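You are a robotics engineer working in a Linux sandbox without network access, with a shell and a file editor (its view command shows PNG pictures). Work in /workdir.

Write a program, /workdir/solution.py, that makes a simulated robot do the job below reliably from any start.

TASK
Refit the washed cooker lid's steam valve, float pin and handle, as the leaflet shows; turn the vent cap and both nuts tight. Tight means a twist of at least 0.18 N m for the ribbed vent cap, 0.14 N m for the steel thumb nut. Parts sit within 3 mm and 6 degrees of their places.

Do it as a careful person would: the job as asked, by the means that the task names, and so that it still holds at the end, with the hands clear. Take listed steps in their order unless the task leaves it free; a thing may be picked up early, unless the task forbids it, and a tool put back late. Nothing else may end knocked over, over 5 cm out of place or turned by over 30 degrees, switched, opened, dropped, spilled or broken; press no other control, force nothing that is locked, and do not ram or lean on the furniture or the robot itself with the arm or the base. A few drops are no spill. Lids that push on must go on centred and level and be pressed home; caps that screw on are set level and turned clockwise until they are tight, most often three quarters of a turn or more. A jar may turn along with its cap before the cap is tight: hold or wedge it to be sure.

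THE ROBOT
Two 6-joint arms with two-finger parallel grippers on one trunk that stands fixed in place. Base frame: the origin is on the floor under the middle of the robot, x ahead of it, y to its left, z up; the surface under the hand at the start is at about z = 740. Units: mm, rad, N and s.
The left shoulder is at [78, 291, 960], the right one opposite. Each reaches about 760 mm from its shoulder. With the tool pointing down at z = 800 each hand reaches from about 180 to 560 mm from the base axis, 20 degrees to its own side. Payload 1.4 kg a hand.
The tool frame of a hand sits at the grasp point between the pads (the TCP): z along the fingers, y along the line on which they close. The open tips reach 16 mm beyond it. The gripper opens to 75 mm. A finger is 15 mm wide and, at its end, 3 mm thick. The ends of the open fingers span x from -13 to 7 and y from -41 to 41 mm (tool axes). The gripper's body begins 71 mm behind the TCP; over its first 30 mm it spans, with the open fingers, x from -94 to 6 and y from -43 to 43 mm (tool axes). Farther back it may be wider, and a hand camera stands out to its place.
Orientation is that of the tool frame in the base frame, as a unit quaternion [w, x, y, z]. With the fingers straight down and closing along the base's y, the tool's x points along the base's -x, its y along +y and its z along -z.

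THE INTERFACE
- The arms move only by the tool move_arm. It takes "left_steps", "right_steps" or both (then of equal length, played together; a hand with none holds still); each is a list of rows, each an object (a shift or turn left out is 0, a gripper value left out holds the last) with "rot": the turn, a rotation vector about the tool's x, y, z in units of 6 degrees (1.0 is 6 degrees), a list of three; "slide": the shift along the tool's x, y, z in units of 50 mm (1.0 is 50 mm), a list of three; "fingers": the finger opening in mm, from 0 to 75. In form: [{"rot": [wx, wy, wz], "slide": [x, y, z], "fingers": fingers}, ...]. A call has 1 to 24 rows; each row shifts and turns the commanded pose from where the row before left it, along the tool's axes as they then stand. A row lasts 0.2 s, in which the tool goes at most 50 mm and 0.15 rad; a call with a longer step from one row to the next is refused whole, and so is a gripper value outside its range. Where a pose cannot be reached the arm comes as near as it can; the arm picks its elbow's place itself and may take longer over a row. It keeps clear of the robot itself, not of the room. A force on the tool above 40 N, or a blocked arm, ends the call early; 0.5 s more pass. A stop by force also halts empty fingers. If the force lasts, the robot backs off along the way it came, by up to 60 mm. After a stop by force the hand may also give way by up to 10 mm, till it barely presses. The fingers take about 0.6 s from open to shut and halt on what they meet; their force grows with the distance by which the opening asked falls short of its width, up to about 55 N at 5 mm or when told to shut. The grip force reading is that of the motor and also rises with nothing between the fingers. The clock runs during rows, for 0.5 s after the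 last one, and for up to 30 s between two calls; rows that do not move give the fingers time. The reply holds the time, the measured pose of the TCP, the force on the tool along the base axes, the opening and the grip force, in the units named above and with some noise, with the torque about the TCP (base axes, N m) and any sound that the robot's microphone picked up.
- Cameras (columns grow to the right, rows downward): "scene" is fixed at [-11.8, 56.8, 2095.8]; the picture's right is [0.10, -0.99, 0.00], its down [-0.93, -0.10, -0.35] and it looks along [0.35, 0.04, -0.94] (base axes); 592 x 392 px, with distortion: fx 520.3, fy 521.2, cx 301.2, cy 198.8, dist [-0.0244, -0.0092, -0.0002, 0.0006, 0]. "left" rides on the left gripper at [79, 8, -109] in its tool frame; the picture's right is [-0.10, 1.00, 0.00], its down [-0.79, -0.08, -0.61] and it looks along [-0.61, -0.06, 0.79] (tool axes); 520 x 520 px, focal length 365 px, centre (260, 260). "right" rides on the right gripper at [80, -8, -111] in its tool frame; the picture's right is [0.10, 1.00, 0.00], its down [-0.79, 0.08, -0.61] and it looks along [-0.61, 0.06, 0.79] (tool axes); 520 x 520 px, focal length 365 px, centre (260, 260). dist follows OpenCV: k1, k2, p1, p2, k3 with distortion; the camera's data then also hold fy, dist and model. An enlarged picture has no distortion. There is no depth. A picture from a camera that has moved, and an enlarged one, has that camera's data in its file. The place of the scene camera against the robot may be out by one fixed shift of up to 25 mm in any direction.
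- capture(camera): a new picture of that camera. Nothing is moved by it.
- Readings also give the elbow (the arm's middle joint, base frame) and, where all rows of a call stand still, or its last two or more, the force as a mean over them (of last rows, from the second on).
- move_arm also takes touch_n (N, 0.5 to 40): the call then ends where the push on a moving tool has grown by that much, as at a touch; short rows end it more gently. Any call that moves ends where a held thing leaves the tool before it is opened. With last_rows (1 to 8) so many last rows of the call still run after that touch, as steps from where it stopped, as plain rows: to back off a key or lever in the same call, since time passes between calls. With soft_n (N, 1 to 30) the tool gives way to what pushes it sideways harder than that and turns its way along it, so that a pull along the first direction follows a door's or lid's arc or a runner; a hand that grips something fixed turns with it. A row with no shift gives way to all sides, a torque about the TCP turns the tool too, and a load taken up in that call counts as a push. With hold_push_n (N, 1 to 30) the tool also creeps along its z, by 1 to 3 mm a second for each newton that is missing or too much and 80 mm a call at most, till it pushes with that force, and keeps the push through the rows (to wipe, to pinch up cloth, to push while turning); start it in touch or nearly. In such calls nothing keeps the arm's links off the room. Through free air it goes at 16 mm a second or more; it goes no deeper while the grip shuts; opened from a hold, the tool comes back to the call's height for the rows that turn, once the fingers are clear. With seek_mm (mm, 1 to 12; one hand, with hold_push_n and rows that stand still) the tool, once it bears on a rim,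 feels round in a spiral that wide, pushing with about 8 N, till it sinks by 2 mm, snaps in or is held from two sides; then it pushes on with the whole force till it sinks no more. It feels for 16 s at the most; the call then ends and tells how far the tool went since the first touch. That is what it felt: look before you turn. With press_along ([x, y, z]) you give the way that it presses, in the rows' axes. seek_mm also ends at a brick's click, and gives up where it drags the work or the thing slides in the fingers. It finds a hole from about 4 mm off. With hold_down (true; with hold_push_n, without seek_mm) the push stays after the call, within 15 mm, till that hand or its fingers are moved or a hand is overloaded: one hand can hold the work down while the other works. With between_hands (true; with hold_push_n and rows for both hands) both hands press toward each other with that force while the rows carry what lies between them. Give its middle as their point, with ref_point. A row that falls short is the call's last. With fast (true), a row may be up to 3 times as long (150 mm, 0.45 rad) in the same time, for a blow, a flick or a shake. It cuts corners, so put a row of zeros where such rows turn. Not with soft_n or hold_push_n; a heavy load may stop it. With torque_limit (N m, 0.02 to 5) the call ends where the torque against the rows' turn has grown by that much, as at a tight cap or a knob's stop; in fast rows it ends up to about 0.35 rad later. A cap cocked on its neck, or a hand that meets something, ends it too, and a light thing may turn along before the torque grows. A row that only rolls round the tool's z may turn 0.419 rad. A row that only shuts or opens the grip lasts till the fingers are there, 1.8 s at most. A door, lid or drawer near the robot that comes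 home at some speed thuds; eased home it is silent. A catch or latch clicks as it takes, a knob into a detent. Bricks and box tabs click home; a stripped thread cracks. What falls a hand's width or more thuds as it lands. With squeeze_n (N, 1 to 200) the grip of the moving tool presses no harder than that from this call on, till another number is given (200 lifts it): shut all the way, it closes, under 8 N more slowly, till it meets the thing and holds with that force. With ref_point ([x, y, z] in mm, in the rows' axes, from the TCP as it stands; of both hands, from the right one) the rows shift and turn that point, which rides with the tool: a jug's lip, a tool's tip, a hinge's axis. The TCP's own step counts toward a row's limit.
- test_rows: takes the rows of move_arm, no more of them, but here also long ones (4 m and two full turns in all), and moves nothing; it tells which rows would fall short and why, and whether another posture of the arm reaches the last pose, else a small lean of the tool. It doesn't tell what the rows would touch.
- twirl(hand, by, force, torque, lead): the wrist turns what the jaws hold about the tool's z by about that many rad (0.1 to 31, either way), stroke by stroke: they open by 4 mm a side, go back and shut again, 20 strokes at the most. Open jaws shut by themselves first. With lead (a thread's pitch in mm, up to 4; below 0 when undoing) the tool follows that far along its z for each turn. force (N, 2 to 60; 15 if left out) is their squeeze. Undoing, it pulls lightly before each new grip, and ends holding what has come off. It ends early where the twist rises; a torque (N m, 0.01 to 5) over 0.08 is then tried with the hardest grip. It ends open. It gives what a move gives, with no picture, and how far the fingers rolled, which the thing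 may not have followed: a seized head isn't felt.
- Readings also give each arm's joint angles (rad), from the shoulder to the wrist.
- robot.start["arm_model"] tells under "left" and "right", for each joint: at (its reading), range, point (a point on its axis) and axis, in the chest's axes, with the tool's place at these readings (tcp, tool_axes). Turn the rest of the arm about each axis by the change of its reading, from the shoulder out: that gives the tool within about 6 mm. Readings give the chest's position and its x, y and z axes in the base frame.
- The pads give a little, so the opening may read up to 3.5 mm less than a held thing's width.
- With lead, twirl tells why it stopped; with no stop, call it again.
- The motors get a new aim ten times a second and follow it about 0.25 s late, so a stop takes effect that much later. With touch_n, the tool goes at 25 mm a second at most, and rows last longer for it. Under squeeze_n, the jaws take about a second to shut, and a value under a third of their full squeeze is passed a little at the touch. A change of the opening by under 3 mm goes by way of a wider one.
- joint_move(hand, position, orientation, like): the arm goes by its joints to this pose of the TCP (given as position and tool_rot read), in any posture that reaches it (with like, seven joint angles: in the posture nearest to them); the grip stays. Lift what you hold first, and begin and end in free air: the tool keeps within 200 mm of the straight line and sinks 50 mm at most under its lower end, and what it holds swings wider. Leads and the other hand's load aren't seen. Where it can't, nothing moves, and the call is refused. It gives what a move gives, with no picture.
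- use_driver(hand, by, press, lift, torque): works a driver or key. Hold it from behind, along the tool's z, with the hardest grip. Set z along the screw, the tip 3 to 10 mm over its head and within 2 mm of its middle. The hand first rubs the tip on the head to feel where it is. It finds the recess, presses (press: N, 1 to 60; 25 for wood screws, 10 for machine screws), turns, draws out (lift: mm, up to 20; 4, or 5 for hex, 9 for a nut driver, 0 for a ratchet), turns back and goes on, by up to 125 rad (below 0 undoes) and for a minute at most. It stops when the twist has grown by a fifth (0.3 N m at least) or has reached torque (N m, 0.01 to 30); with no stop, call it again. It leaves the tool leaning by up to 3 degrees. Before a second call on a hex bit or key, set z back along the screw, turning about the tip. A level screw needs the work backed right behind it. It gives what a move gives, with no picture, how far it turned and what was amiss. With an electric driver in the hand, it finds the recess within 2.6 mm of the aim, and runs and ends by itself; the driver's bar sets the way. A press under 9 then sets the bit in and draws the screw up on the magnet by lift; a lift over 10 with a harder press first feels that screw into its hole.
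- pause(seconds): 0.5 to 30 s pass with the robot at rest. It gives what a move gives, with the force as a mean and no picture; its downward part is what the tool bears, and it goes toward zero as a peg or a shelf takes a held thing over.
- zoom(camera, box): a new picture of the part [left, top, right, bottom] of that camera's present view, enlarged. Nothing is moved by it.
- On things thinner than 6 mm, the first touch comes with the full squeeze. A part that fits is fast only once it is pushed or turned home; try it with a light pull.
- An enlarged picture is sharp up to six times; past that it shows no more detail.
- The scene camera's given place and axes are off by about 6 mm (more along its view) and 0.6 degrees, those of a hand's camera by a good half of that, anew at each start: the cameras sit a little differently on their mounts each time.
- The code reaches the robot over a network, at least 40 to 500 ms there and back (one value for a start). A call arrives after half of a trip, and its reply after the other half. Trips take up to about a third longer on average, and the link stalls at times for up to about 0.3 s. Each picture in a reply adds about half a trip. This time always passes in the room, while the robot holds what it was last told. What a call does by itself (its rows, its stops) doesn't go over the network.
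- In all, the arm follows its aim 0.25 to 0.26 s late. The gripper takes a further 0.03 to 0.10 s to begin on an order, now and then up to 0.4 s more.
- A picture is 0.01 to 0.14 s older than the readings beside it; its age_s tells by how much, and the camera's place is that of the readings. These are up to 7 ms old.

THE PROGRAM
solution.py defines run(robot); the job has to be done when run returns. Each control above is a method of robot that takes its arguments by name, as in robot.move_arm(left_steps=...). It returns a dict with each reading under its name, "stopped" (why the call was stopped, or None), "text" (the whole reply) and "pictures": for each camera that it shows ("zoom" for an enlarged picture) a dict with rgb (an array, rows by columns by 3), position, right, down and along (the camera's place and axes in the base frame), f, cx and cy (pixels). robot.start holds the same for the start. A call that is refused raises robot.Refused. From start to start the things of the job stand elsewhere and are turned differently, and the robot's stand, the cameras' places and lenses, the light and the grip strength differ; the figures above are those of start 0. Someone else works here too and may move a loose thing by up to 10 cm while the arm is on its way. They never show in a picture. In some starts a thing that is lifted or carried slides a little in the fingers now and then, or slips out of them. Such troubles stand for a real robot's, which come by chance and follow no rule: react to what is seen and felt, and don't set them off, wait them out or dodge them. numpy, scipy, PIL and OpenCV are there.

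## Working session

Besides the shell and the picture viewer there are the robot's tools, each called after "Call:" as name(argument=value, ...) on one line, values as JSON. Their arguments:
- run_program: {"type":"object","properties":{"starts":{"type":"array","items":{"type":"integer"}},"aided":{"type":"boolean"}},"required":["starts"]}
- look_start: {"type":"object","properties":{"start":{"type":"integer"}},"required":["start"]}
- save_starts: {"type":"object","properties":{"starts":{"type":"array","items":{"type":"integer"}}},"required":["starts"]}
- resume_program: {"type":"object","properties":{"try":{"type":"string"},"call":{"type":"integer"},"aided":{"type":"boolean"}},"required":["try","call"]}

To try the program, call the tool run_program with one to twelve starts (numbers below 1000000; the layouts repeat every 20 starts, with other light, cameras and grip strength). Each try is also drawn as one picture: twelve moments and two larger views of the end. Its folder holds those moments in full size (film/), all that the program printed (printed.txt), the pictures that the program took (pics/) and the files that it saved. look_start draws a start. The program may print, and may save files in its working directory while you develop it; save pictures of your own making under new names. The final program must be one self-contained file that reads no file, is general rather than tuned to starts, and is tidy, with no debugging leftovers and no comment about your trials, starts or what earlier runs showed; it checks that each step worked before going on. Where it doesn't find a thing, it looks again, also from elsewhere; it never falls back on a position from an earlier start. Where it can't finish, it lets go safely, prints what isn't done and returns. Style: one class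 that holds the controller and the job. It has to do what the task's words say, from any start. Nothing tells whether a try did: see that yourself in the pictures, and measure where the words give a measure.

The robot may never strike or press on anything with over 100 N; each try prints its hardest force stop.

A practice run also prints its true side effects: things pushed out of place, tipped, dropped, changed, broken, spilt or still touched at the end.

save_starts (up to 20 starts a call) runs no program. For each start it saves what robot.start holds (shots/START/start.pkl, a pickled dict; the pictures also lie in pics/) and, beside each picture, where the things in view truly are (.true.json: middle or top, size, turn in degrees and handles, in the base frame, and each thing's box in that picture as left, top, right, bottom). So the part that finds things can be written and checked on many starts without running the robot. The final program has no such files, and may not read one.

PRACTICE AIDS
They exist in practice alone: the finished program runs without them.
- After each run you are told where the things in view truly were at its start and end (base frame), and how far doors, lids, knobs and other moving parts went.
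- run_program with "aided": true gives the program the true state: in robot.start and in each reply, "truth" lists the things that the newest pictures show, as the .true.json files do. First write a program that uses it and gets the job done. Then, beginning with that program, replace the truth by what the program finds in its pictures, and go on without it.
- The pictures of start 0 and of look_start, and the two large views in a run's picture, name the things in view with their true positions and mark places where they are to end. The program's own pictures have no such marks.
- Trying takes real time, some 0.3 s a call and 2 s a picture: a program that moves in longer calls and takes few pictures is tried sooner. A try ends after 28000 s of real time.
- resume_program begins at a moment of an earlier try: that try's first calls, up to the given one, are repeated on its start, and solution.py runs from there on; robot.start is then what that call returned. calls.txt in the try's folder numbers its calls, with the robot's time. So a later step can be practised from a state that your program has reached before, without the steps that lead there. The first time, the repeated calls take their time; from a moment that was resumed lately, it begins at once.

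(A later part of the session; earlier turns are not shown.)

```bash
cd /workdir && ls && wc -l src/*.py && cat build.sh && cat src/10_head.py src/15_things.py src/17_parts.py
```

```text
build.sh
core.py
dev
kin0.py
mont.py
pics
runs
shots
solution.py
src
start0
  120 src/10_head.py
   49 src/15_things.py
  105 src/17_parts.py
  204 src/20_arm.py
  226 src/30_see.py
  159 src/40_room.py
  141 src/45_search.py
   88 src/50_plan.py
  342 src/60_hand.py
    3 src/90_tail.py
 1437 total
#!/bin/bash
# build.sh [dev tail]: core.py is the program proper; solution.py gets the dev tail if one is named
cd /workdir; cat src/[0-9]*.py > core.py; cp core.py solution.py
[ -n "$1" ] && cat "$1" >> solution.py
python3 -c "import solution" && wc -l core.py
"""Refits the steam valve, the float pin and the handle of a cooker lid.

Each arm calibrates itself on the lid with its hand camera. Parts are found and measured by fitting
their outlines to pictures, steered onto their places by sight, and checked after they are let go.
Poses are 4 x 4 matrices in the base frame; units are mm, rad, N and s.
"""
from contextlib import suppress
from types import SimpleNamespace as Record

import cv2
import numpy as np
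from numpy.linalg import inv, norm
from scipy.optimize import least_squares
from scipy.spatial.distance import cdist
from scipy.spatial.transform import Rotation

X, Y, Z = 0, 1, 2
DEG = np.pi / 180
BOX_EDGES = np.array([np.roll((0, a, b), axis) for axis in (X, Y, Z) for a in (1, -1) for b in (1, -1)])


def unit(v):
    return v / np.maximum(norm(v, axis=-1, keepdims=True), 1e-9)


def spin(axis, angle):
    """The turn about X, Y or Z; an array of angles gives an array of turns."""
    i, j = (axis + 1) % 3, (axis + 2) % 3
    pose = np.tile(np.eye(4), np.shape(angle) + (1, 1))
    pose[..., i, i] = pose[..., j, j] = np.cos(angle)
    pose[..., j, i], pose[..., i, j] = np.sin(angle), -np.sin(angle)
    return pose


def turns(axis, first, end, step):
    """The turns about an axis from first up to end, in steps; all in degrees."""
    return spin(axis, np.arange(first, end, step) * DEG)


def shift(x, y, z):
    pose = np.tile(np.eye(4), np.broadcast(x, y, z).shape + (1, 1))
    pose[..., X, 3], pose[..., Y, 3], pose[..., Z, 3] = x, y, z
    return pose


def frame(axes, origin):
    pose = shift(*origin)
    pose[:3, :3] = axes
    return pose


def apply(pose, points):
    """Carries rows of points by a pose, or by each of an array of poses."""
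    return np.atleast_2d(points) @ np.swapaxes(pose[..., :3, :3], -1, -2) + pose[..., None, :3, 3]


def nudge(pose, step):
    """Turns a pose about its origin by the rotation vector step[:3] and shifts it by step[3:]."""
    return frame(cv2.Rodrigues(np.array(step[:3], float))[0] @ pose[:3, :3], pose[:3, 3] + step[3:])


def offset(pose, goal):
    """The step that nudges pose onto goal."""
    turn = Rotation.from_matrix(goal[..., :3, :3] @ np.swapaxes(pose[..., :3, :3], -1, -2)).as_rotvec()
    return np.concatenate([turn, goal[..., :3, 3] - pose[..., :3, 3]], axis=-1)


def lean(pose):
    """The angle between a pose's z axis and the vertical."""
    return np.arccos(np.clip(pose[..., Z, Z], -1, 1))


def grid(*axes):
    return [a.ravel() for a in np.meshgrid(*axes, indexing='ij')]


def arc(x, y, z, radius, start=0.0, end=2 * np.pi, pieces=48):
    a = np.linspace(start, end, pieces + 1)
    return np.column_stack([x + radius * np.cos(a), y + radius * np.sin(a), np.full(len(a), z)])


def block(low, high, bevel=0.0):
    """A box with its edges along the axes, rounded off with the radius bevel."""
    return Record(pose=shift(*np.add(low, high) / 2), half=np.abs(np.subtract(high, low)) / 2, bevel=bevel, round=False)


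def drum(x, y, radius, bottom, top):
    """An upright cylinder."""
    return Record(pose=shift(x, y, (bottom + top) / 2), half=np.array([radius, (top - bottom) / 2]), round=True)


def hull_points(solids):
    """Points on the rims and corners of these solids."""
    points = []
    for solid in solids:
        if solid.round:
            points += [apply(solid.pose, arc(0, 0, end * solid.half[1], solid.half[0], pieces=24)) for end in (1, -1)]
        else:
            points.append(apply(solid.pose, np.column_stack(grid(*[(-half, half) for half in solid.half]))))
    return np.vstack(points)


def figure(lathes=(), lines=(), blocks=(), ball=0.0):
    """What a thing looks like: turned bodies, weighted edge lines, boxes, a ball.

    A lathe is (x, y, profile), with rows (radius, z, weight of that rim, weight of the flank above).
    """
    lines, turned = [(np.array(line, float), weight) for line, weight in lines], []
    for x, y, profile in lathes:
        profile = np.array(profile, float)
        floor = profile[:, 1].min() - 0.5
        section = np.zeros((int(np.ptp(profile[:, 1]) * 10) + 11, int(profile[:, 0].max() * 10) + 16), np.uint8)
        corners = np.column_stack([np.where(profile[:, 0] > 0, profile[:, 0] + 1, 0), profile[:, 1] - floor])
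        cv2.fillPoly(section, [np.round(corners * 10).astype(np.int32)], 1)
        section = cv2.erode(section, np.ones((5, 5), np.uint8))[:, 10:] > 0
        turned.append(Record(origin=np.array([x, y, 0.0]), profile=profile, floor=floor, section=section))
        lines += [(arc(x, y, z, radius), weight) for radius, z, weight, _ in profile if weight]
    return Record(lathes=turned, lines=lines, blocks=blocks, ball=ball)


# The robot.
SIDE = {'left': 1, 'right': -1}
UPPER_ARM, FOREARM, WRIST_LINK, WRIST_TO_TCP = 264.0, (245.0, 0, 60.0), 74.0, (44.0, 0, 166.33)
JOINT_LOW = np.array([-2.583, -1.536, 0.3, -1.536, 0.035, -2.059])
JOINT_HIGH = np.array([3.019, 2.059, 3.054, 1.536, 3.107, 2.059])
PARKED = np.array([-0.5, -0.1, 1.9, 1.2, 1.57, 0.0])
OPEN = 75.0
FRICTION_LAG = 0.0045
GEAR_PLAY = np.array([0.0027, 0, 0, 0, 0, 0])
# Cross-sections of a finger: z, x of its front and its back edge, thickness.
FINGER = np.array([(-62, 11, -84, 25), (-35, 10, -51, 14), (-10, 8.6, -26.5, 6), (10.4, 7.6, -10.3, 3.5),
                   (16.2, 6.5, -3.7, 3)])
# Spread of an arm's errors: six joint offsets, then turn and shift of its hand and of its base.
ARM_SPREAD = np.array([0.015, 0.01, 0.01, 0.06, 0.06, 0.06] + [0.005] * 3 + [1.5] * 3 + [0.01] * 3 + [20.0] * 3)

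# The lid, measured from the middle of its plate's top, and the levels under it.
PLATE_Z, BOARD_Z, TABLE_Z = 777.5, 752.0, 740.0
NECK, GUIDE, STUDS = (40, 35), (40, -55), ((-40, 72), (-40, -72))
PLATE, MAT = np.array([85, 110]), np.array([102, 126])
BOARD, HOLDERS = ((-105, -250), (195, 510)), ((-66, 428, 14), (-69, 373, 7))


def finger_figure(opening):
    edges = [([(7.44, 1.38, 15), (8.77, 6.34, -15.7), (10.6, 21.4, -55)], 1), ([(6, 0.2, 16.4), (6, 1.3, 16.4)], 3),
             ([(-3.7, 0, 15), (-10.3, 0, 10.4), (-26.5, 0.42, -10), (-51.2, 2.4, -35)], 1)]
    return figure(lines=[(np.add(line, (0, opening / 2, 0)) * (1, side, 1), weight)
                         for line, weight in edges for side in (1, -1)])


def finger_screen(opening):
    """The fingers, as boxes that hide what lies behind them."""
    return figure(blocks=[block((back, side * (opening / 2 + 0.5), near), (front, side * (opening / 2 + thick), far))
                          for (near, front, back, thick), far in zip(FINGER, FINGER[1:, 0]) for side in (1, -1)])


def lid_figure():
    neck = [(17.4, 0, 0, 0), (20.85, 0, 1, 1), (20.85, 8, 0, 0), (21.15, 9, 0, 1), (21.15, 15, 0, 0), (19.75, 16, 0.5, 0),
            (18.4, 16, 0.5, 0), (17.4, 15, 0.5, 0)]
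    guide = [(5, 0, 0, 0), (9.46, 0, 0.7, 1), (9.46, 13, 1, 0), (6.4, 13, 1, 0), (5.2, 11.8, 1, 0)]
    stud = [(0, 0, 0, 0), (2.98, 0, 0.5, 1), (2.98, 16.5, 0, 1), (2, 18, 1, 0), (0, 18, 0, 0)]
    rim = np.vstack([arc(45.1 * x, 70.1 * y, -0.1, 31.6, k * np.pi / 2, (k + 1) * np.pi / 2, 6)
                     for k, (x, y) in enumerate([(1, 1), (-1, 1), (-1, -1), (1, -1)])])
    return figure([(*NECK, neck), (*GUIDE, guide)] + [(*place, stud) for place in STUDS],
                  [(np.vstack([rim, rim[:1]]), 1), (arc(*NECK, 0, 6), 1)])


LID = lid_figure()


STANDING = np.vstack([np.eye(4)[None], turns(Z, 0, 360, 60) @ spin(Y, 22 * DEG)])
TOPPLED = np.vstack([turns(Z, 0, 360, 22.5) @ spin(Y, np.pi / 2), spin(Y, np.pi)[None]])


def handle_figure():
    eye = [(3.95, 0, 0.5, 0), (11.92, 0, 1, 1), (11.92, 6.35, 1, 0), (3.95, 6.35, 2, 0)]
    blocks = [block((-39.8, -8.75, 28.1), (39.8, 8.75, 39.8), 3.9)]
    for end in (1, -1):
        blocks += [block((30.1 * end, -8.95, 0), (39.9 * end, 8.95, 36), 2.4),
                   block((31 * end, -8.95, 0), (66 * end, 8.95, 5.9), 1.2)]
    return figure([(x, 0, eye) for x in (72, -72)], blocks=blocks)


def gripper_points(opening):
    """Points on the hand's surface in the tool frame, each with the berth that it needs."""
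    points = []
    for z in (16.2, 13, 10.4, 6, 1, -4, -10, -18, -26, -35, -48, -62):
        front, back, thick = (np.interp(z, FINGER[:, 0], column) for column in FINGER.T[1:])
        points += [(x, side * (opening / 2 + y), z, (16.2 - z) / 13) for x in np.linspace(front, back, 3)
                   for y in (0, thick) for side in (1, -1)]
    points += [(x, y, z, 8) for x in (-94, -60, -26, 6) for y in (-45, -15, 15, 45) for z in (-71, -101)]
    points += [(84, 0, -116, 27), (55, 0, -135, 18), (-44, 0, -166, 55), (-44, 0, -230, 55)]
    return np.array(points)


def grasps(places, tilts, width, merit=0.0):
    """Ways to hold a part at these frames, closing along their y: the tool's poses, widths and merits."""
    pads = np.array([(-2, 0, 0), (-1, 0, 4), (0, 0, 8), (1, 0, 11), (3, 0, 12.5), (-1, 0, 12.5), (4, 0, 14)])
    place, pad, tilt = grid(range(len(places)), range(len(pads)), np.multiply(tilts, DEG))
    poses = np.array(places)[place] @ spin(Y, np.pi - tilt) @ shift(*-pads[pad].T)
    merits = merit - (pads[pad, Z] / 14) ** 2 - np.minimum(np.abs(tilt - 18 * DEG), 0.7)
    return poses, np.full(len(poses), width), merits


def make_part(name, colour, shape, solids, ways, seat, mouth, **extras):
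    """A part of the lid.

    Its likenesses are the turns that leave it alike, its attitudes the ways it may lie, its leans the
    slants from which it rights itself, its clarity the usual score of its fits.
    Heights over its seat: at top it is clear of the lid, at mouth it
    enters, and to rest the hand brings it. twist is the torque that makes it tight, after about so many turns.
    """
    poses, widths, merits = (np.concatenate(column) for column in zip(*ways))
    part = Record(name=name, kind=name.split()[-1], colour=colour, shape=shape, solids=solids, points=hull_points(solids), grasps=poses,
                  widths=widths, merits=merits, seat=seat, top=mouth, mouth=mouth, rest=0.0, twist=0.0, round=True,
                  likenesses=turns(Z, -180, 180, 15), leans=np.eye(4)[None], clarity=0.8, pose=None, tight=False)
    vars(part).update(extras)
    part.middle = (part.points.min(axis=0) + part.points.max(axis=0)) / 2
    part.radius = norm(part.points - part.middle, axis=1).max()
    part.span = 2.4 * part.radius + 18
    return part


def turned_part(name, colour, profile, solids, grip, seat, mouth, **extras):
    """A round part. It is held by its flanks at the height grip, or by its ends where it lies on its side."""
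    radius, height = np.max(profile, axis=0)[:2]
    ways = [grasps([shift(0, 0, grip)], np.r_[-170:-60:10, -60:60:5, 60:181:10], 2 * radius),
            grasps(shift(0, 0, height / 2) @ turns(X, -90, 180, 180), [0], height, -0.5)]
    return make_part(name, colour, figure([(0, 0, profile)]), solids, ways, shift(*seat), mouth,
                     **{'attitudes': np.vstack([STANDING, TOPPLED]), 'leans': turns(Y, -18, 19, 18), **extras})


def handle_part():
    """The handle. It is held by its bar: across it, or from above and below where it lies on its side."""
    shape = handle_figure()
    solids = shape.blocks + [drum(x, 0, 12, 0, 6.2) for x in (-72, 72)]
    ways = [grasps([shift(x, 0, 34.5)], range(-45, 60, 5), 18, -abs(x) / 50) for x in (-18, 0, 18)]
    ways.append(grasps(shift(0, 0, 34) @ turns(X, -90, 180, 180), range(-30, 50, 15), 12))
    attitudes = np.vstack([turns(Z, 0, 180, 6), turns(Z, 0, 360, 6) @ spin(X, 94 * DEG)])
    return make_part('handle', 'black', shape, solids, ways, shift(-40, 0, 0) @ spin(Z, np.pi / 2), 18, round=False,
                     likenesses=turns(Z, 0, 360, 180), attitudes=attitudes, leans=turns(X, -18, 19, 18))


def part_list():
    """The parts in the leaflet's order."""
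    upright = np.eye(4)[None]
    ring = turned_part('sealing ring', 'red',
                       [(21.8, 1, 0, 0), (22.8, 0, 0, 0), (27.5, 0, 1, 1), (27.5, 8, 1, 0), (22.8, 8, 0.7, 0),
                        (21.8, 7, 0.7, 0), (21.8, 1, 0.5, 0)],
                       [drum(0, 0, 27.5, 0, 8)], 5.5, (*NECK, 0), 16, attitudes=STANDING, leans=upright)
    body = turned_part('valve body', 'steel',
                       [(0, 0, 0, 0), (15.8, 0, 0.5, 0.5), (16.9, 1.2, 0.5, 1), (16.9, 28, 1, 0), (14.8, 28, 1, 0),
                        (14.8, 3, 0, 0), (8.55, 3, 0, 0.5), (8.55, 25.5, 1, 0), (6.3, 25.5, 0.5, 0), (4.4, 23.8, 0.7, 0),
                        (4.4, 3, 0, 0), (0, 3, 0, 0)],
                       [drum(0, 0, 17, 0, 28)], 23, (*NECK, 0), 16)
    ball = make_part('valve ball', 'steel', figure(ball=8.0), [drum(0, 0, 8, -8, 8)], [grasps(upright, [18], 16)],
                     shift(*NECK, 30), 10, rest=5.0, clarity=0.5, attitudes=upright,
                     likenesses=(turns(Z, -180, 180, 15)[:, None] @ turns(Y, -35, 35, 5)).reshape(-1, 4, 4))
    cap = turned_part('vent cap', 'black',
                      [(0, 34, 0, 0), (22.5, 34, 0, 0), (22.5, 0, 1, 0), (25.8, 0, 1, 1), (25.8, 35, 0, 0),
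                       (25.2, 37.6, 0.7, 1), (23.7, 39, 1, 0), (0, 39, 0, 0)],
                      [drum(0, 0, 26, 0, 39)], 26, (*NECK, 8), 8, top=30, rest=3.3, twist=0.18, turns=2)
    pin = turned_part('float pin', 'red',
                      [(0, 0, 0, 0), (3.3, 0, 0.5, 1), (4.4, 1.2, 0.5, 1), (4.4, 12.25, 0, 0), (7.9, 12.25, 1, 1),
                       (7.9, 21.7, 0.7, 1), (6.2, 23.2, 0.7, 0), (0, 23.2, 0, 0)],
                      [drum(0, 0, 4.5, 0, 12), drum(0, 0, 8, 12, 23)], 18, (*GUIDE, 0.8), 12.2, leans=upright)
    nuts = [turned_part(f'{which} nut', 'steel',
                        [(3.25, 0, 0.5, 0), (6.98, 0, 1, 1), (6.98, 5.1, 0, 0), (10.78, 5.1, 1, 1), (10.78, 15, 1, 0),
                         (3.25, 15, 2, 0)],
                        [drum(0, 0, 7, 0, 5.1), drum(0, 0, 10.8, 5.1, 15)], 10.5, (*place, 6.3), 11.7,
                        rest=7.0, twist=0.14, turns=6.5)
            for which, place in zip(('left', 'right'), STUDS)]
    return [ring, body, ball, cap, pin, handle_part(), *nuts]
```

```bash
cd /workdir && cat src/20_arm.py src/30_see.py
```

```text
class Setback(Exception):
    """A step did not go as planned."""


class LidFitter:
    """The controller and the job."""

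    def __init__(self, robot):
        self.robot = robot
        self.reply = robot.start
        self.random = np.random.default_rng(0)
        self.lid = self.lost_at = self.worker = None
        self.parts = part_list()
        self.arms = [Record(name=name, side=side, base=shift(60, 300 * side, robot.start['chest position'][Z]),
                            errors=np.zeros(18), eye_error=np.eye(4), sightings=[], sag=np.zeros(6), held=None, hold=None,
                            joints=np.zeros(6), calibrated=False)
                     for name, side in SIDE.items()]
        self.take(robot.start)
        for arm in self.arms:
            picture = robot.start['pictures'][arm.name]
            arm.aim, arm.mount = arm.read, inv(arm.read) @ self.camera_pose(picture)
            arm.lens = Record(f=picture['f'], centre=np.array([picture['cx'], picture['cy']]), size=len(picture['rgb']))

    # Kinematics. The readings are off by the arm's errors; poses are true ones unless named otherwise.

    @staticmethod
    def forward(arm, joints):
        """The tool's pose at these joint angles, for an arm without errors."""
        swing, shoulder, elbow, pitch, yaw, roll = np.moveaxis(joints, -1, 0)
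        return (arm.base @ spin(Z, -arm.side * swing) @ shift(20, 0, 0) @ spin(Y, shoulder) @ shift(0, 0, UPPER_ARM)
                @ spin(Y, elbow - np.pi / 2) @ shift(*FOREARM) @ spin(Y, pitch) @ shift(WRIST_LINK, 0, 0)
                @ spin(Z, arm.side * (yaw - np.pi / 2)) @ spin(X, -arm.side * roll) @ spin(Y, np.pi / 2)
                @ shift(*WRIST_TO_TCP))

    @staticmethod
    def inverse(arm, pose):
        """The joint angles for this pose of the tool; out of reach, the elbow is straight."""
        wrist = inv(arm.base) @ pose @ inv(shift(*WRIST_TO_TCP)) @ spin(Y, -np.pi / 2)
        swing = np.arctan2(wrist[..., Y, 3], wrist[..., X, 3])
        wrist = spin(Z, -swing) @ wrist
        slope = np.arctan2(-wrist[..., Z, X], wrist[..., X, X])
        yaw = np.arcsin(np.clip(wrist[..., Y, X], -1, 1))
        roll = np.arctan2(-wrist[..., Y, Z], wrist[..., Y, Y])
        out = wrist[..., X, 3] - 20 - WRIST_LINK * np.cos(slope)
        up = wrist[..., Z, 3] + WRIST_LINK * np.sin(slope)
        fore = norm(FOREARM)
        bend = np.arccos(np.clip((out ** 2 + up ** 2 - UPPER_ARM ** 2 - fore ** 2) / (2 * UPPER_ARM * fore), -1, 1))
        shoulder = np.arctan2(out, up) - np.arctan2(fore * np.sin(bend), UPPER_ARM + fore * np.cos(bend))
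        elbow = bend + np.arctan2(FOREARM[Z], FOREARM[X])
        return np.stack([-arm.side * swing, shoulder, elbow, slope - shoulder - elbow + np.pi / 2,
                         np.pi / 2 + arm.side * yaw, -arm.side * roll], axis=-1)

    def true_pose(self, arm, joints, errors=None):
        """Where the tool truly is when the joints read like this."""
        errors = arm.errors if errors is None else errors
        return (nudge(arm.base, errors[12:]) @ inv(arm.base) @ self.forward(arm, joints + errors[:6])
                @ nudge(np.eye(4), errors[6:12]))

    def joints_for(self, arm, pose):
        """What the joints read when the tool truly is at this pose."""
        ideal = arm.base @ inv(nudge(arm.base, arm.errors[12:])) @ pose @ inv(nudge(np.eye(4), arm.errors[6:12]))
        return self.inverse(arm, ideal) - arm.errors[:6]

    def reading_for(self, arm, pose):
        return self.forward(arm, self.joints_for(arm, pose))

    def tool(self, arm):
        return self.true_pose(arm, arm.joints)

    def leeway(self, arm, poses):
        """How far the joints stay from their stops, the elbow from being straight, the hand from the other arm."""
        joints = self.joints_for(arm, poses)
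        room = np.minimum(joints - JOINT_LOW, JOINT_HIGH - joints)
        room[..., 2] -= 0.2 + abs(arm.errors[2])
        return np.minimum(room.min(axis=-1) - 0.06, (arm.side * poses[..., Y, 3] + 260) / 400)

    @staticmethod
    def pointing(heading, tilt):
        """The tool with its fingers level, pointing down and by tilt toward the heading."""
        return spin(Z, heading) @ spin(Y, np.pi - tilt)

    @staticmethod
    def bearing(arm, point):
        return np.arctan2(point[..., Y] - arm.base[Y, 3], point[..., X] - arm.base[X, 3])

    # Motion.

    def take(self, reply):
        self.reply = reply
        for arm in self.arms:
            w, x, y, z = reply[f'{arm.name}_tool_rot']
            arm.read = frame(Rotation.from_quat([x, y, z, w]).as_matrix(), reply[f'{arm.name}_position'])
            motors = self.inverse(arm, arm.read)
            arm.joints = np.clip(arm.joints, motors - GEAR_PLAY, motors + GEAR_PLAY)
            arm.opening = reply[f'{arm.name}_opening']

    def send(self, arm, aims, fingers=None, rest=2, **options):
        """Leads the commanded pose through these aims, a row each. Returns why it stopped, if it did."""
        aims = list(aims) or [arm.aim]
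        aims += aims[-1:] * rest
        for first in range(0, len(aims), 24):
            path = np.array([arm.aim, *aims[first:first + 24]])
            rows = [{'rot': (step[:3] / (6 * DEG)).tolist(), 'slide': (step[3:] / 50).tolist()}
                    for step in offset(np.eye(4), inv(path[:-1]) @ path[1:])]
            if fingers is not None and first == 0:
                rows[0]['fingers'] = float(np.clip(fingers, 0, OPEN))
            self.take(self.robot.move_arm(**{f'{arm.name}_steps': rows}, **options))
            arm.aim = arm.read if self.reply['stopped'] else path[-1]
            if self.reply['stopped']:
                return self.reply['stopped']
        return None

    def reaim(self, arm):
        """Gives the commanded pose outright, since rows are steps whose small errors add up."""
        orientation = np.roll(Rotation.from_matrix(arm.aim[:3, :3]).as_quat(), 1)
        with suppress(self.robot.Refused):
            self.take(self.robot.joint_move(hand=arm.name, position=arm.aim[:3, 3].tolist(), orientation=orientation.tolist(),
                                            like=list(self.reply[f'{arm.name}_joint angles'])))

    def grip(self, arm, opening, **options):
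        return self.send(arm, [], opening, **options)

    @staticmethod
    def lengths(steps):
        """How long these steps are; a row takes one of up to 50."""
        return np.maximum(norm(steps[:, 3:], axis=1), 335 * norm(steps[:, :3], axis=1))

    def paced(self, poses, pace):
        """Picks the ends of rows from a finely drawn path, slower at both its ends."""
        way = np.r_[0, np.cumsum(self.lengths(offset(poses[:-1], poses[1:])))]
        rows = int(np.ceil(way[-1] / pace)) + 2
        strides = np.minimum(np.minimum(np.arange(rows), np.arange(rows)[::-1]) + 1, 2)
        return poses[np.minimum(np.searchsorted(way, np.cumsum(strides) / strides.sum() * way[-1]), len(way) - 1)]

    def travel(self, arm, goal, fingers=None):
        """Takes the hand through free air to a pose, in an arch no higher than the things below call for."""
        start, end = self.inverse(arm, arm.aim), self.joints_for(arm, goal)
        share = np.linspace(0, 1, 601)[:, None]
        across = np.clip(1.3 * share - 0.15, 0, 1)
        arch = np.minimum(1, 4 * np.minimum(share, 1 - share)) * [0, -1, 0, 1, 0, 0]
        opening = max(arm.opening, fingers or 0)
        for height in (0, 0.04, 0.08, 0.12, 0.17, 0.23, 0.3, 0.4):
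            path = np.clip(start + across * (end - start) + height * arch, JOINT_LOW, JOINT_HIGH)
            room = self.clearance(self.true_pose(arm, path[::10]), opening, arm.held, arm.hold)
            if room.min() > min(12, room[0] - 1, room[-1] - 1):
                break
        stopped = self.send(arm, self.paced(self.forward(arm, path), 28 if arm.held else 42), fingers, rest=3)
        if stopped:
            raise Setback(f'the {arm.name} arm was stopped on its way: {stopped}')
        self.settle(arm)

    def settle(self, arm):
        self.reaim(arm)
        for _ in range(5):
            before = arm.read
            self.take(self.robot.pause(seconds=0.5))
            if norm(offset(before, arm.read)[3:]) < 0.6:
                return

    def follow(self, arm, poses, fingers=None, rest=1, **options):
        """Leads the tool through these poses, each joint by as much more as friction holds it back."""
        joints = self.joints_for(arm, np.array(poses))
        steps = np.diff(joints, axis=0, prepend=arm.joints[None])
        lead = FRICTION_LAG * np.clip(steps / 0.002, -1, 1)
        aims = np.vstack([self.inverse(arm, arm.aim), joints + arm.sag + lead])
        ends = self.forward(arm, aims)
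        counts = (self.lengths(offset(ends[:-1], ends[1:])) / 45).astype(int) + 2
        rows = [self.forward(arm, np.linspace(one, other, count)[1:]) for one, other, count in zip(aims, aims[1:], counts)]
        stopped = self.send(arm, np.vstack(rows), fingers, rest, **options)
        if stopped and 'torque grew' not in stopped:
            raise Setback(f'the {arm.name} hand was stopped: {stopped}')
        return stopped

    def glide(self, arm, goal, pace=7.0, **options):
        """Takes the tool straight to the goal."""
        start = self.tool(arm)
        step = offset(start, goal)
        rows = int(max(norm(step[3:]), 200 * norm(step[:3])) / pace) + 1
        return self.follow(arm, [nudge(start, step * (k + 1) / rows) for k in range(rows)], **options)

    def steer(self, arm, goal, across, up, tries=4):
        """Brings the tool through free air to within these distances of the goal, learning how the joints sag."""
        self.reaim(arm)
        for _ in range(tries):
            self.glide(arm, goal)
            miss = offset(self.tool(arm), goal)
            lack = self.joints_for(arm, goal) - arm.joints
            self.log('   steer', miss / self.spread(1, 1), 'sag', arm.sag * 1e3)
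            arm.sag = np.clip(arm.sag + 0.4 * np.clip(lack, -0.008, 0.008), -0.025, 0.025)
            if norm(miss[3:5]) < across and abs(miss[5]) < up:
                return True
        return False

    def call_on(self, arm):
        """Clears the way for this arm by parking the other."""
        for other in self.arms:
            if other is not arm:
                self.park(other)
        self.worker = arm

    def park(self, arm):
        if np.abs(arm.joints - PARKED).max() > 0.1:
            self.travel(arm, self.true_pose(arm, PARKED))

    # Pictures, and fitting figures to their edges.

    @staticmethod
    def camera_pose(picture):
        return frame(np.array([picture['right'], picture['down'], picture['along']]).T, picture['position'])

    def look(self, arm, point=None, span=0.0):
        """A picture from the hand: its whole view, or span mm round a point, enlarged."""
        eye, lens = arm.eye_error @ arm.mount, arm.lens
        tool = self.tool(arm)
        if point is None:
            picture = self.robot.capture(camera=arm.name)['pictures'][arm.name]
        else:
            spot = apply(inv(tool @ eye), point)[0]
            half = float(np.clip(lens.f * span / 2 / max(spot[Z], 1), lens.size / 12, lens.size / 2))
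            u, v = np.clip(lens.centre + lens.f * spot[:2] / max(spot[Z], 1), half, lens.size - half).tolist()
            picture = self.robot.zoom(camera=arm.name, box=[u - half, v - half, u + half, v + half])['pictures']['zoom']
        view = Record(rgb=picture['rgb'], f=picture['f'], centre=np.array([picture['cx'], picture['cy']]) - 0.5,
                      pose=tool @ eye, tool=tool, joints=arm.joints, opening=arm.opening, maps={})
        view.mask = self.gripper_mask(view)
        return view

    @staticmethod
    def pixels(view, points):
        seen = apply(inv(view.pose), points)
        return view.centre + view.f * seen[:, :2] / np.maximum(seen[:, 2:], 1)

    def gripper_mask(self, view):
        """The part of the picture that the gripper covers."""
        mask = np.zeros(view.rgb.shape[:2], np.uint8)
        hulls = [[(x, y, z) for x in (-96, 8) for y in (-62, 62) for z in (-66, -100)]]
        for side in (1, -1):
            rings = [[(x, side * (view.opening / 2 + y), z) for x in (front, back) for y in (-0.7, thick)]
                     for z, front, back, thick in FINGER]
            hulls += [lower + upper for lower, upper in zip(rings, rings[1:])]
        for hull in hulls:
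            corners = np.clip(self.pixels(view, apply(view.tool, hull)), -2e4, 2e4).astype(np.int32)
            cv2.fillConvexPoly(mask, cv2.convexHull(corners), 1)
        return cv2.dilate(mask, np.ones((7, 7), np.uint8)) > 0

    @staticmethod
    def hidden(shape, points, eye):
        """Which points the figure hides from the eye; all in the figure's frame."""
        rays, covered = unit(eye - points) + 1e-12, np.zeros(len(points), bool)

        def passage(low, high):
            a, b = (low - points) / rays, (high - points) / rays
            return np.maximum(np.minimum(a, b).max(axis=1), 0), np.maximum(a, b).min(axis=1)

        for box in shape.blocks:
            core = box.half - 0.3 * box.bevel - 0.2
            enter, leave = passage(box.pose[:3, 3] - core, box.pose[:3, 3] + core)
            covered |= leave > enter
        if shape.ball:
            nearest = -(points * rays).sum(axis=1)
            covered |= (nearest > 0) & (norm(points + nearest[:, None] * rays, axis=1) < shape.ball - 0.2)
        for lathe in shape.lathes:
            radius, top = lathe.profile[:, :2].max(axis=0)
            enter, leave = passage(lathe.origin + (-radius, -radius, lathe.floor), lathe.origin + (radius, radius, top))
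            i = np.flatnonzero((leave > enter) & ~covered)
            way = enter[i, None] + (leave - enter)[i, None] * np.linspace(0, 1, 40)
            probes = points[i, None] + way[..., None] * rays[i, None] - lathe.origin
            row = np.clip((probes[..., Z] - lathe.floor) * 10 + 0.5, 0, lathe.section.shape[0] - 1)
            column = np.minimum(np.hypot(probes[..., X], probes[..., Y]) * 10 + 0.5, lathe.section.shape[1] - 1)
            covered[i] = lathe.section[row.astype(int), column.astype(int)].any(axis=1)
        return covered

    @staticmethod
    def contours(shape, eye):
        """The figure's weighted edge lines, with its silhouette as the eye sees it."""
        lines = list(shape.lines)
        if shape.ball:
            ray, ratio = unit(eye), shape.ball / norm(eye)
            across = unit(np.cross(ray, (0.3, 0.1, 1)))
            circle = arc(0, 0, shape.ball * ratio, shape.ball * np.sqrt(1 - ratio ** 2))
            lines.append((circle @ np.array([across, np.cross(ray, across), ray]), 1))
        for box in shape.blocks:
            middles = box.pose[:3, 3] + BOX_EDGES * (box.half - box.bevel)
            runs = 1 - np.abs(BOX_EDGES)
            normals = unit(np.cross(runs, eye - middles))
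            normals *= np.sign((normals * BOX_EDGES).sum(axis=1, keepdims=True))
            ends = middles + box.bevel * normals + np.multiply.outer((-1, 1), runs * (box.half - box.bevel))
            lines += zip(ends.swapaxes(0, 1), (normals * BOX_EDGES >= 0).all(axis=1))
        for lathe in shape.lathes:
            x, y, z = eye - lathe.origin
            for (r0, z0, _, weight), (r1, z1, _, _) in zip(lathe.profile, lathe.profile[1:]):
                if weight:
                    cosine = (r0 + (r1 - r0) / (z1 - z0) * (z - z0)) / max(np.hypot(x, y), 1e-6)
                    for a in np.arctan2(y, x) + np.arccos(np.clip(cosine, -1, 1)) * np.array([1, -1]):
                        flank = [(r * np.cos(a), r * np.sin(a), height) for r, height in ((r0, z0), (r1, z1))]
                        lines.append((lathe.origin + flank, weight * (abs(cosine) < 1)))
        return lines

    def edge_marks(self, view, shape, pose, gap=5, screens=()):
        """Visible edge points about gap pixels apart: their places, pixels, normals and weights.

        Points that fall together in the picture share their weight.
        """
        eye = apply(inv(pose), view.pose[:3, 3])[0]
        stride = gap * norm(eye) / view.f
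        marks = []
        for line, weight in self.contours(shape, eye):
            if not weight:
                continue
            pieces = np.diff(line, axis=0)
            way = np.r_[0, np.cumsum(norm(pieces, axis=1))]
            count = max(1, round(way[-1] / stride))
            at = (np.arange(count) + 0.5) * way[-1] / count
            i = np.searchsorted(way, at) - 1
            along = unit(pieces[i])
            marks.append(np.column_stack([line[i] + along * (at - way[i])[:, None], along, np.full(count, weight)]))
        marks = np.vstack(marks)
        places = apply(pose, marks[:, :3])
        spots = self.pixels(view, places)
        i = np.flatnonzero(((spots > 3) & (spots < len(view.rgb) - 4)).all(axis=1))
        if view.mask is not None:
            i = i[~view.mask[spots[i, 1].astype(int), spots[i, 0].astype(int)]]
        for screen, at in ((shape, pose), *screens):
            i = i[~self.hidden(screen, apply(inv(at), places[i]), apply(inv(at), view.pose[:3, 3])[0])]
        runs = self.pixels(view, places[i] + 0.1 * stride * marks[i, 3:6] @ pose[:3, :3].T) - spots[i]
        crowding = np.exp(-3.5 * cdist(spots[i], spots[i], 'sqeuclidean') / gap ** 2).sum(axis=1)
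        return places[i], spots[i], unit(runs)[:, ::-1] * (1, -1), marks[i, 6] / crowding

    @staticmethod
    def gradients(view, scale):
        """The picture's colour gradients and edge directions, shrunk by scale."""
        if scale not in view.maps:
            size = len(view.rgb) // scale
            image = np.log(view.rgb[:size * scale, :size * scale].astype(np.float32) + 25)
            image = cv2.GaussianBlur(cv2.resize(image, (size, size), interpolation=cv2.INTER_AREA), (0, 0), 1)
            dx, dy = cv2.Scharr(image, -1, 1, 0, scale=1 / 32), cv2.Scharr(image, -1, 0, 1, scale=1 / 32)
            xx, yy, xy = (dx * dx).mean(axis=2), (dy * dy).mean(axis=2), (dx * dy).mean(axis=2)
            noise = max(0.012 ** 2, 9 * float(np.median(xx + yy)))
            directions = np.dstack([xx - yy, 2 * xy]) / (xx + yy + noise)[..., None]
            view.maps[scale] = Record(dx=dx, dy=dy, noise=noise, directions=directions)
        return view.maps[scale]

    def scan(self, view, shape, pose, reach, scale, screens=()):
        """Slides the outline over the picture by up to reach pixels. Returns the best matches with their poses."""
        places, spots, normals, weights = self.edge_marks(view, shape, pose, 3 * scale, screens)
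        if len(weights) < 6:
            return [(-1.0, pose)]
        n = int(np.ceil(reach / scale))
        directions = np.pad(self.gradients(view, scale).directions, ((n + 1, n + 1), (n + 1, n + 1), (0, 0)))
        votes = np.column_stack([normals[:, 0] ** 2 - normals[:, 1] ** 2, 2 * normals[:, 0] * normals[:, 1]])
        votes = (votes * weights[:, None] / (weights.sum() + 3)).astype(np.float32)
        away = np.linspace(-1, 1, 2 * n + 1, dtype=np.float32) ** 2
        match = -0.05 * (away + away[:, None])
        for (x, y), vote in zip(np.round((spots + 0.5) / scale + 0.5).astype(int), votes):
            match += directions[y:y + 2 * n + 1, x:x + 2 * n + 1] @ vote
        peaks = np.argwhere(match == cv2.dilate(match, np.ones((5, 5), np.uint8)))
        stride = scale * apply(inv(view.pose), places)[:, Z].mean() / view.f
        return [(match[y, x], shift(*view.pose[:3, :2] @ (x - n, y - n) * stride) @ pose)
                for y, x in peaks[np.argsort(-match[tuple(peaks.T)])[:5 if shape.ball else 1]]]

    def nearest_edges(self, view, spots, normals, reach):
        """For each mark, the pixels along its normal to the likeliest edge, and how clear that edge is."""
        scale = max(1, int(reach / 6))
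        maps = self.gradients(view, scale)
        way = np.arange(-reach - scale, reach + scale + 0.01, 0.5 * scale)
        dx = dy = 0
        for aside in (-1.2 * scale, 0, 1.2 * scale):
            probes = (spots + aside * normals[:, ::-1] * (1, -1))[:, None] + way[:, None] * normals[:, None]
            probes = ((probes + 0.5) / scale - 0.5).astype(np.float32)
            dx = dx + cv2.remap(maps.dx, probes, None, cv2.INTER_LINEAR, borderMode=cv2.BORDER_REPLICATE) / 3
            dy = dy + cv2.remap(maps.dy, probes, None, cv2.INTER_LINEAR, borderMode=cv2.BORDER_REPLICATE) / 3
        across = ((dx * normals[:, None, :1] + dy * normals[:, None, 1:]) ** 2).mean(axis=2)
        along = (dx * dx + dy * dy).mean(axis=2) - across
        strength = np.sqrt(across)
        before, here, after = strength[:, :-2], strength[:, 1:-1], strength[:, 2:]
        at = way[1:-1] + 0.25 * scale * (before - after) / np.minimum(before - 2 * here + after, -1e-9)
        clear = (np.maximum(across - 3 * along, 0) / (across + maps.noise / 2))[:, 1:-1]
        clear *= (here > before) & (here >= after)
        rank = clear * (1 + here / (here.max(axis=1, keepdims=True) + 1e-9)) * np.exp(-0.5 * (at / (0.6 * reach)) ** 2)
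        best = np.arange(len(spots)), rank.argmax(axis=1)
        return np.clip(at[best], -2 * reach, 2 * reach), clear[best]

    def refine(self, sights, pose, guess, spread, screens=(), reaches=(12, 8, 5, 3, 2, 2)):
        """Draws a pose onto the edges in (view, figure) pairs, held by a guess with that spread.

        The fit's score is the share of the outline that lies on edges; its evidence also grows with the outline.
        """
        prior = np.diag(1 / np.square(spread))
        for reach in reaches:
            rows = []
            for view, shape in sights:
                places, spots, normals, weights = self.edge_marks(view, shape, pose, 5, screens)
                if len(weights) > 2:
                    seen = apply(inv(view.pose), places)
                    pull = np.column_stack([normals, -(normals * seen[:, :2]).sum(axis=1) / seen[:, Z]])
                    pull = pull * view.f / seen[:, 2:] @ view.pose[:3, :3].T
                    rows.append(np.column_stack([np.cross(places - pose[:3, 3], pull), pull, weights,
                                                 *self.nearest_edges(view, spots, normals, reach)]))
            if not rows:
                return Record(pose=pose, score=0.0, marks=0.0, evidence=-np.inf, certainty=prior)
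            rows = np.vstack(rows)
            slopes, (weights, misses, clear) = rows[:, :6], rows[:, 6:].T
            astray, step = offset(guess, pose), np.zeros(6)
            for width in (0.8, 0.5, 0.35, 0.35):
                trust = weights * clear / (1 + ((misses - slopes @ step) / (width * reach)) ** 2) ** 2 / reach ** 2
                certainty = (slopes * trust[:, None]).T @ slopes + prior
                step = np.linalg.solve(certainty, slopes.T @ (trust * misses) - prior @ astray)
            pose = nudge(pose, step)
        hits = weights * clear * np.exp(-0.5 * ((misses - slopes @ step) / 1.2) ** 2)
        return Record(pose=pose, score=hits.sum() / (weights.sum() + 3), marks=weights.sum(),
                      evidence=(hits - 0.35 * weights).sum(), certainty=certainty)

    def locate(self, view, shape, guesses, spread, tries=1, screens=(), reach=None, keep=2):
        """The best fit of a figure near any of the guessed poses, each also tried turned at random."""
        found = []
        for guess in guesses:
            ray = guess[:3, 3] - view.pose[:3, 3]
            pixels = (reach or 2.5 * max(spread[3:])) * view.f * norm(ray) / (ray @ view.pose[:3, Z]) ** 2
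            scale = int(np.clip(pixels / 25, 2, 5))
            for k in range(tries):
                step = self.random.normal(size=6) * spread * (k > 0)
                step[3:] = unit(ray) * (unit(ray) @ step[3:])
                found += [(*match, guess) for match in self.scan(view, shape, nudge(guess, step), min(pixels, 260), scale, screens)]
        found.sort(key=lambda match: -match[0])
        fits = [self.refine([(view, shape)], pose, guess, spread, screens) for _, pose, guess in found[:20 if shape.ball else keep]]
        return max(fits, key=lambda fit: fit.evidence)

    @staticmethod
    def spread(degrees, mm):
        return np.r_[np.broadcast_to(degrees, 3) * DEG, np.broadcast_to(mm, 3)]
```

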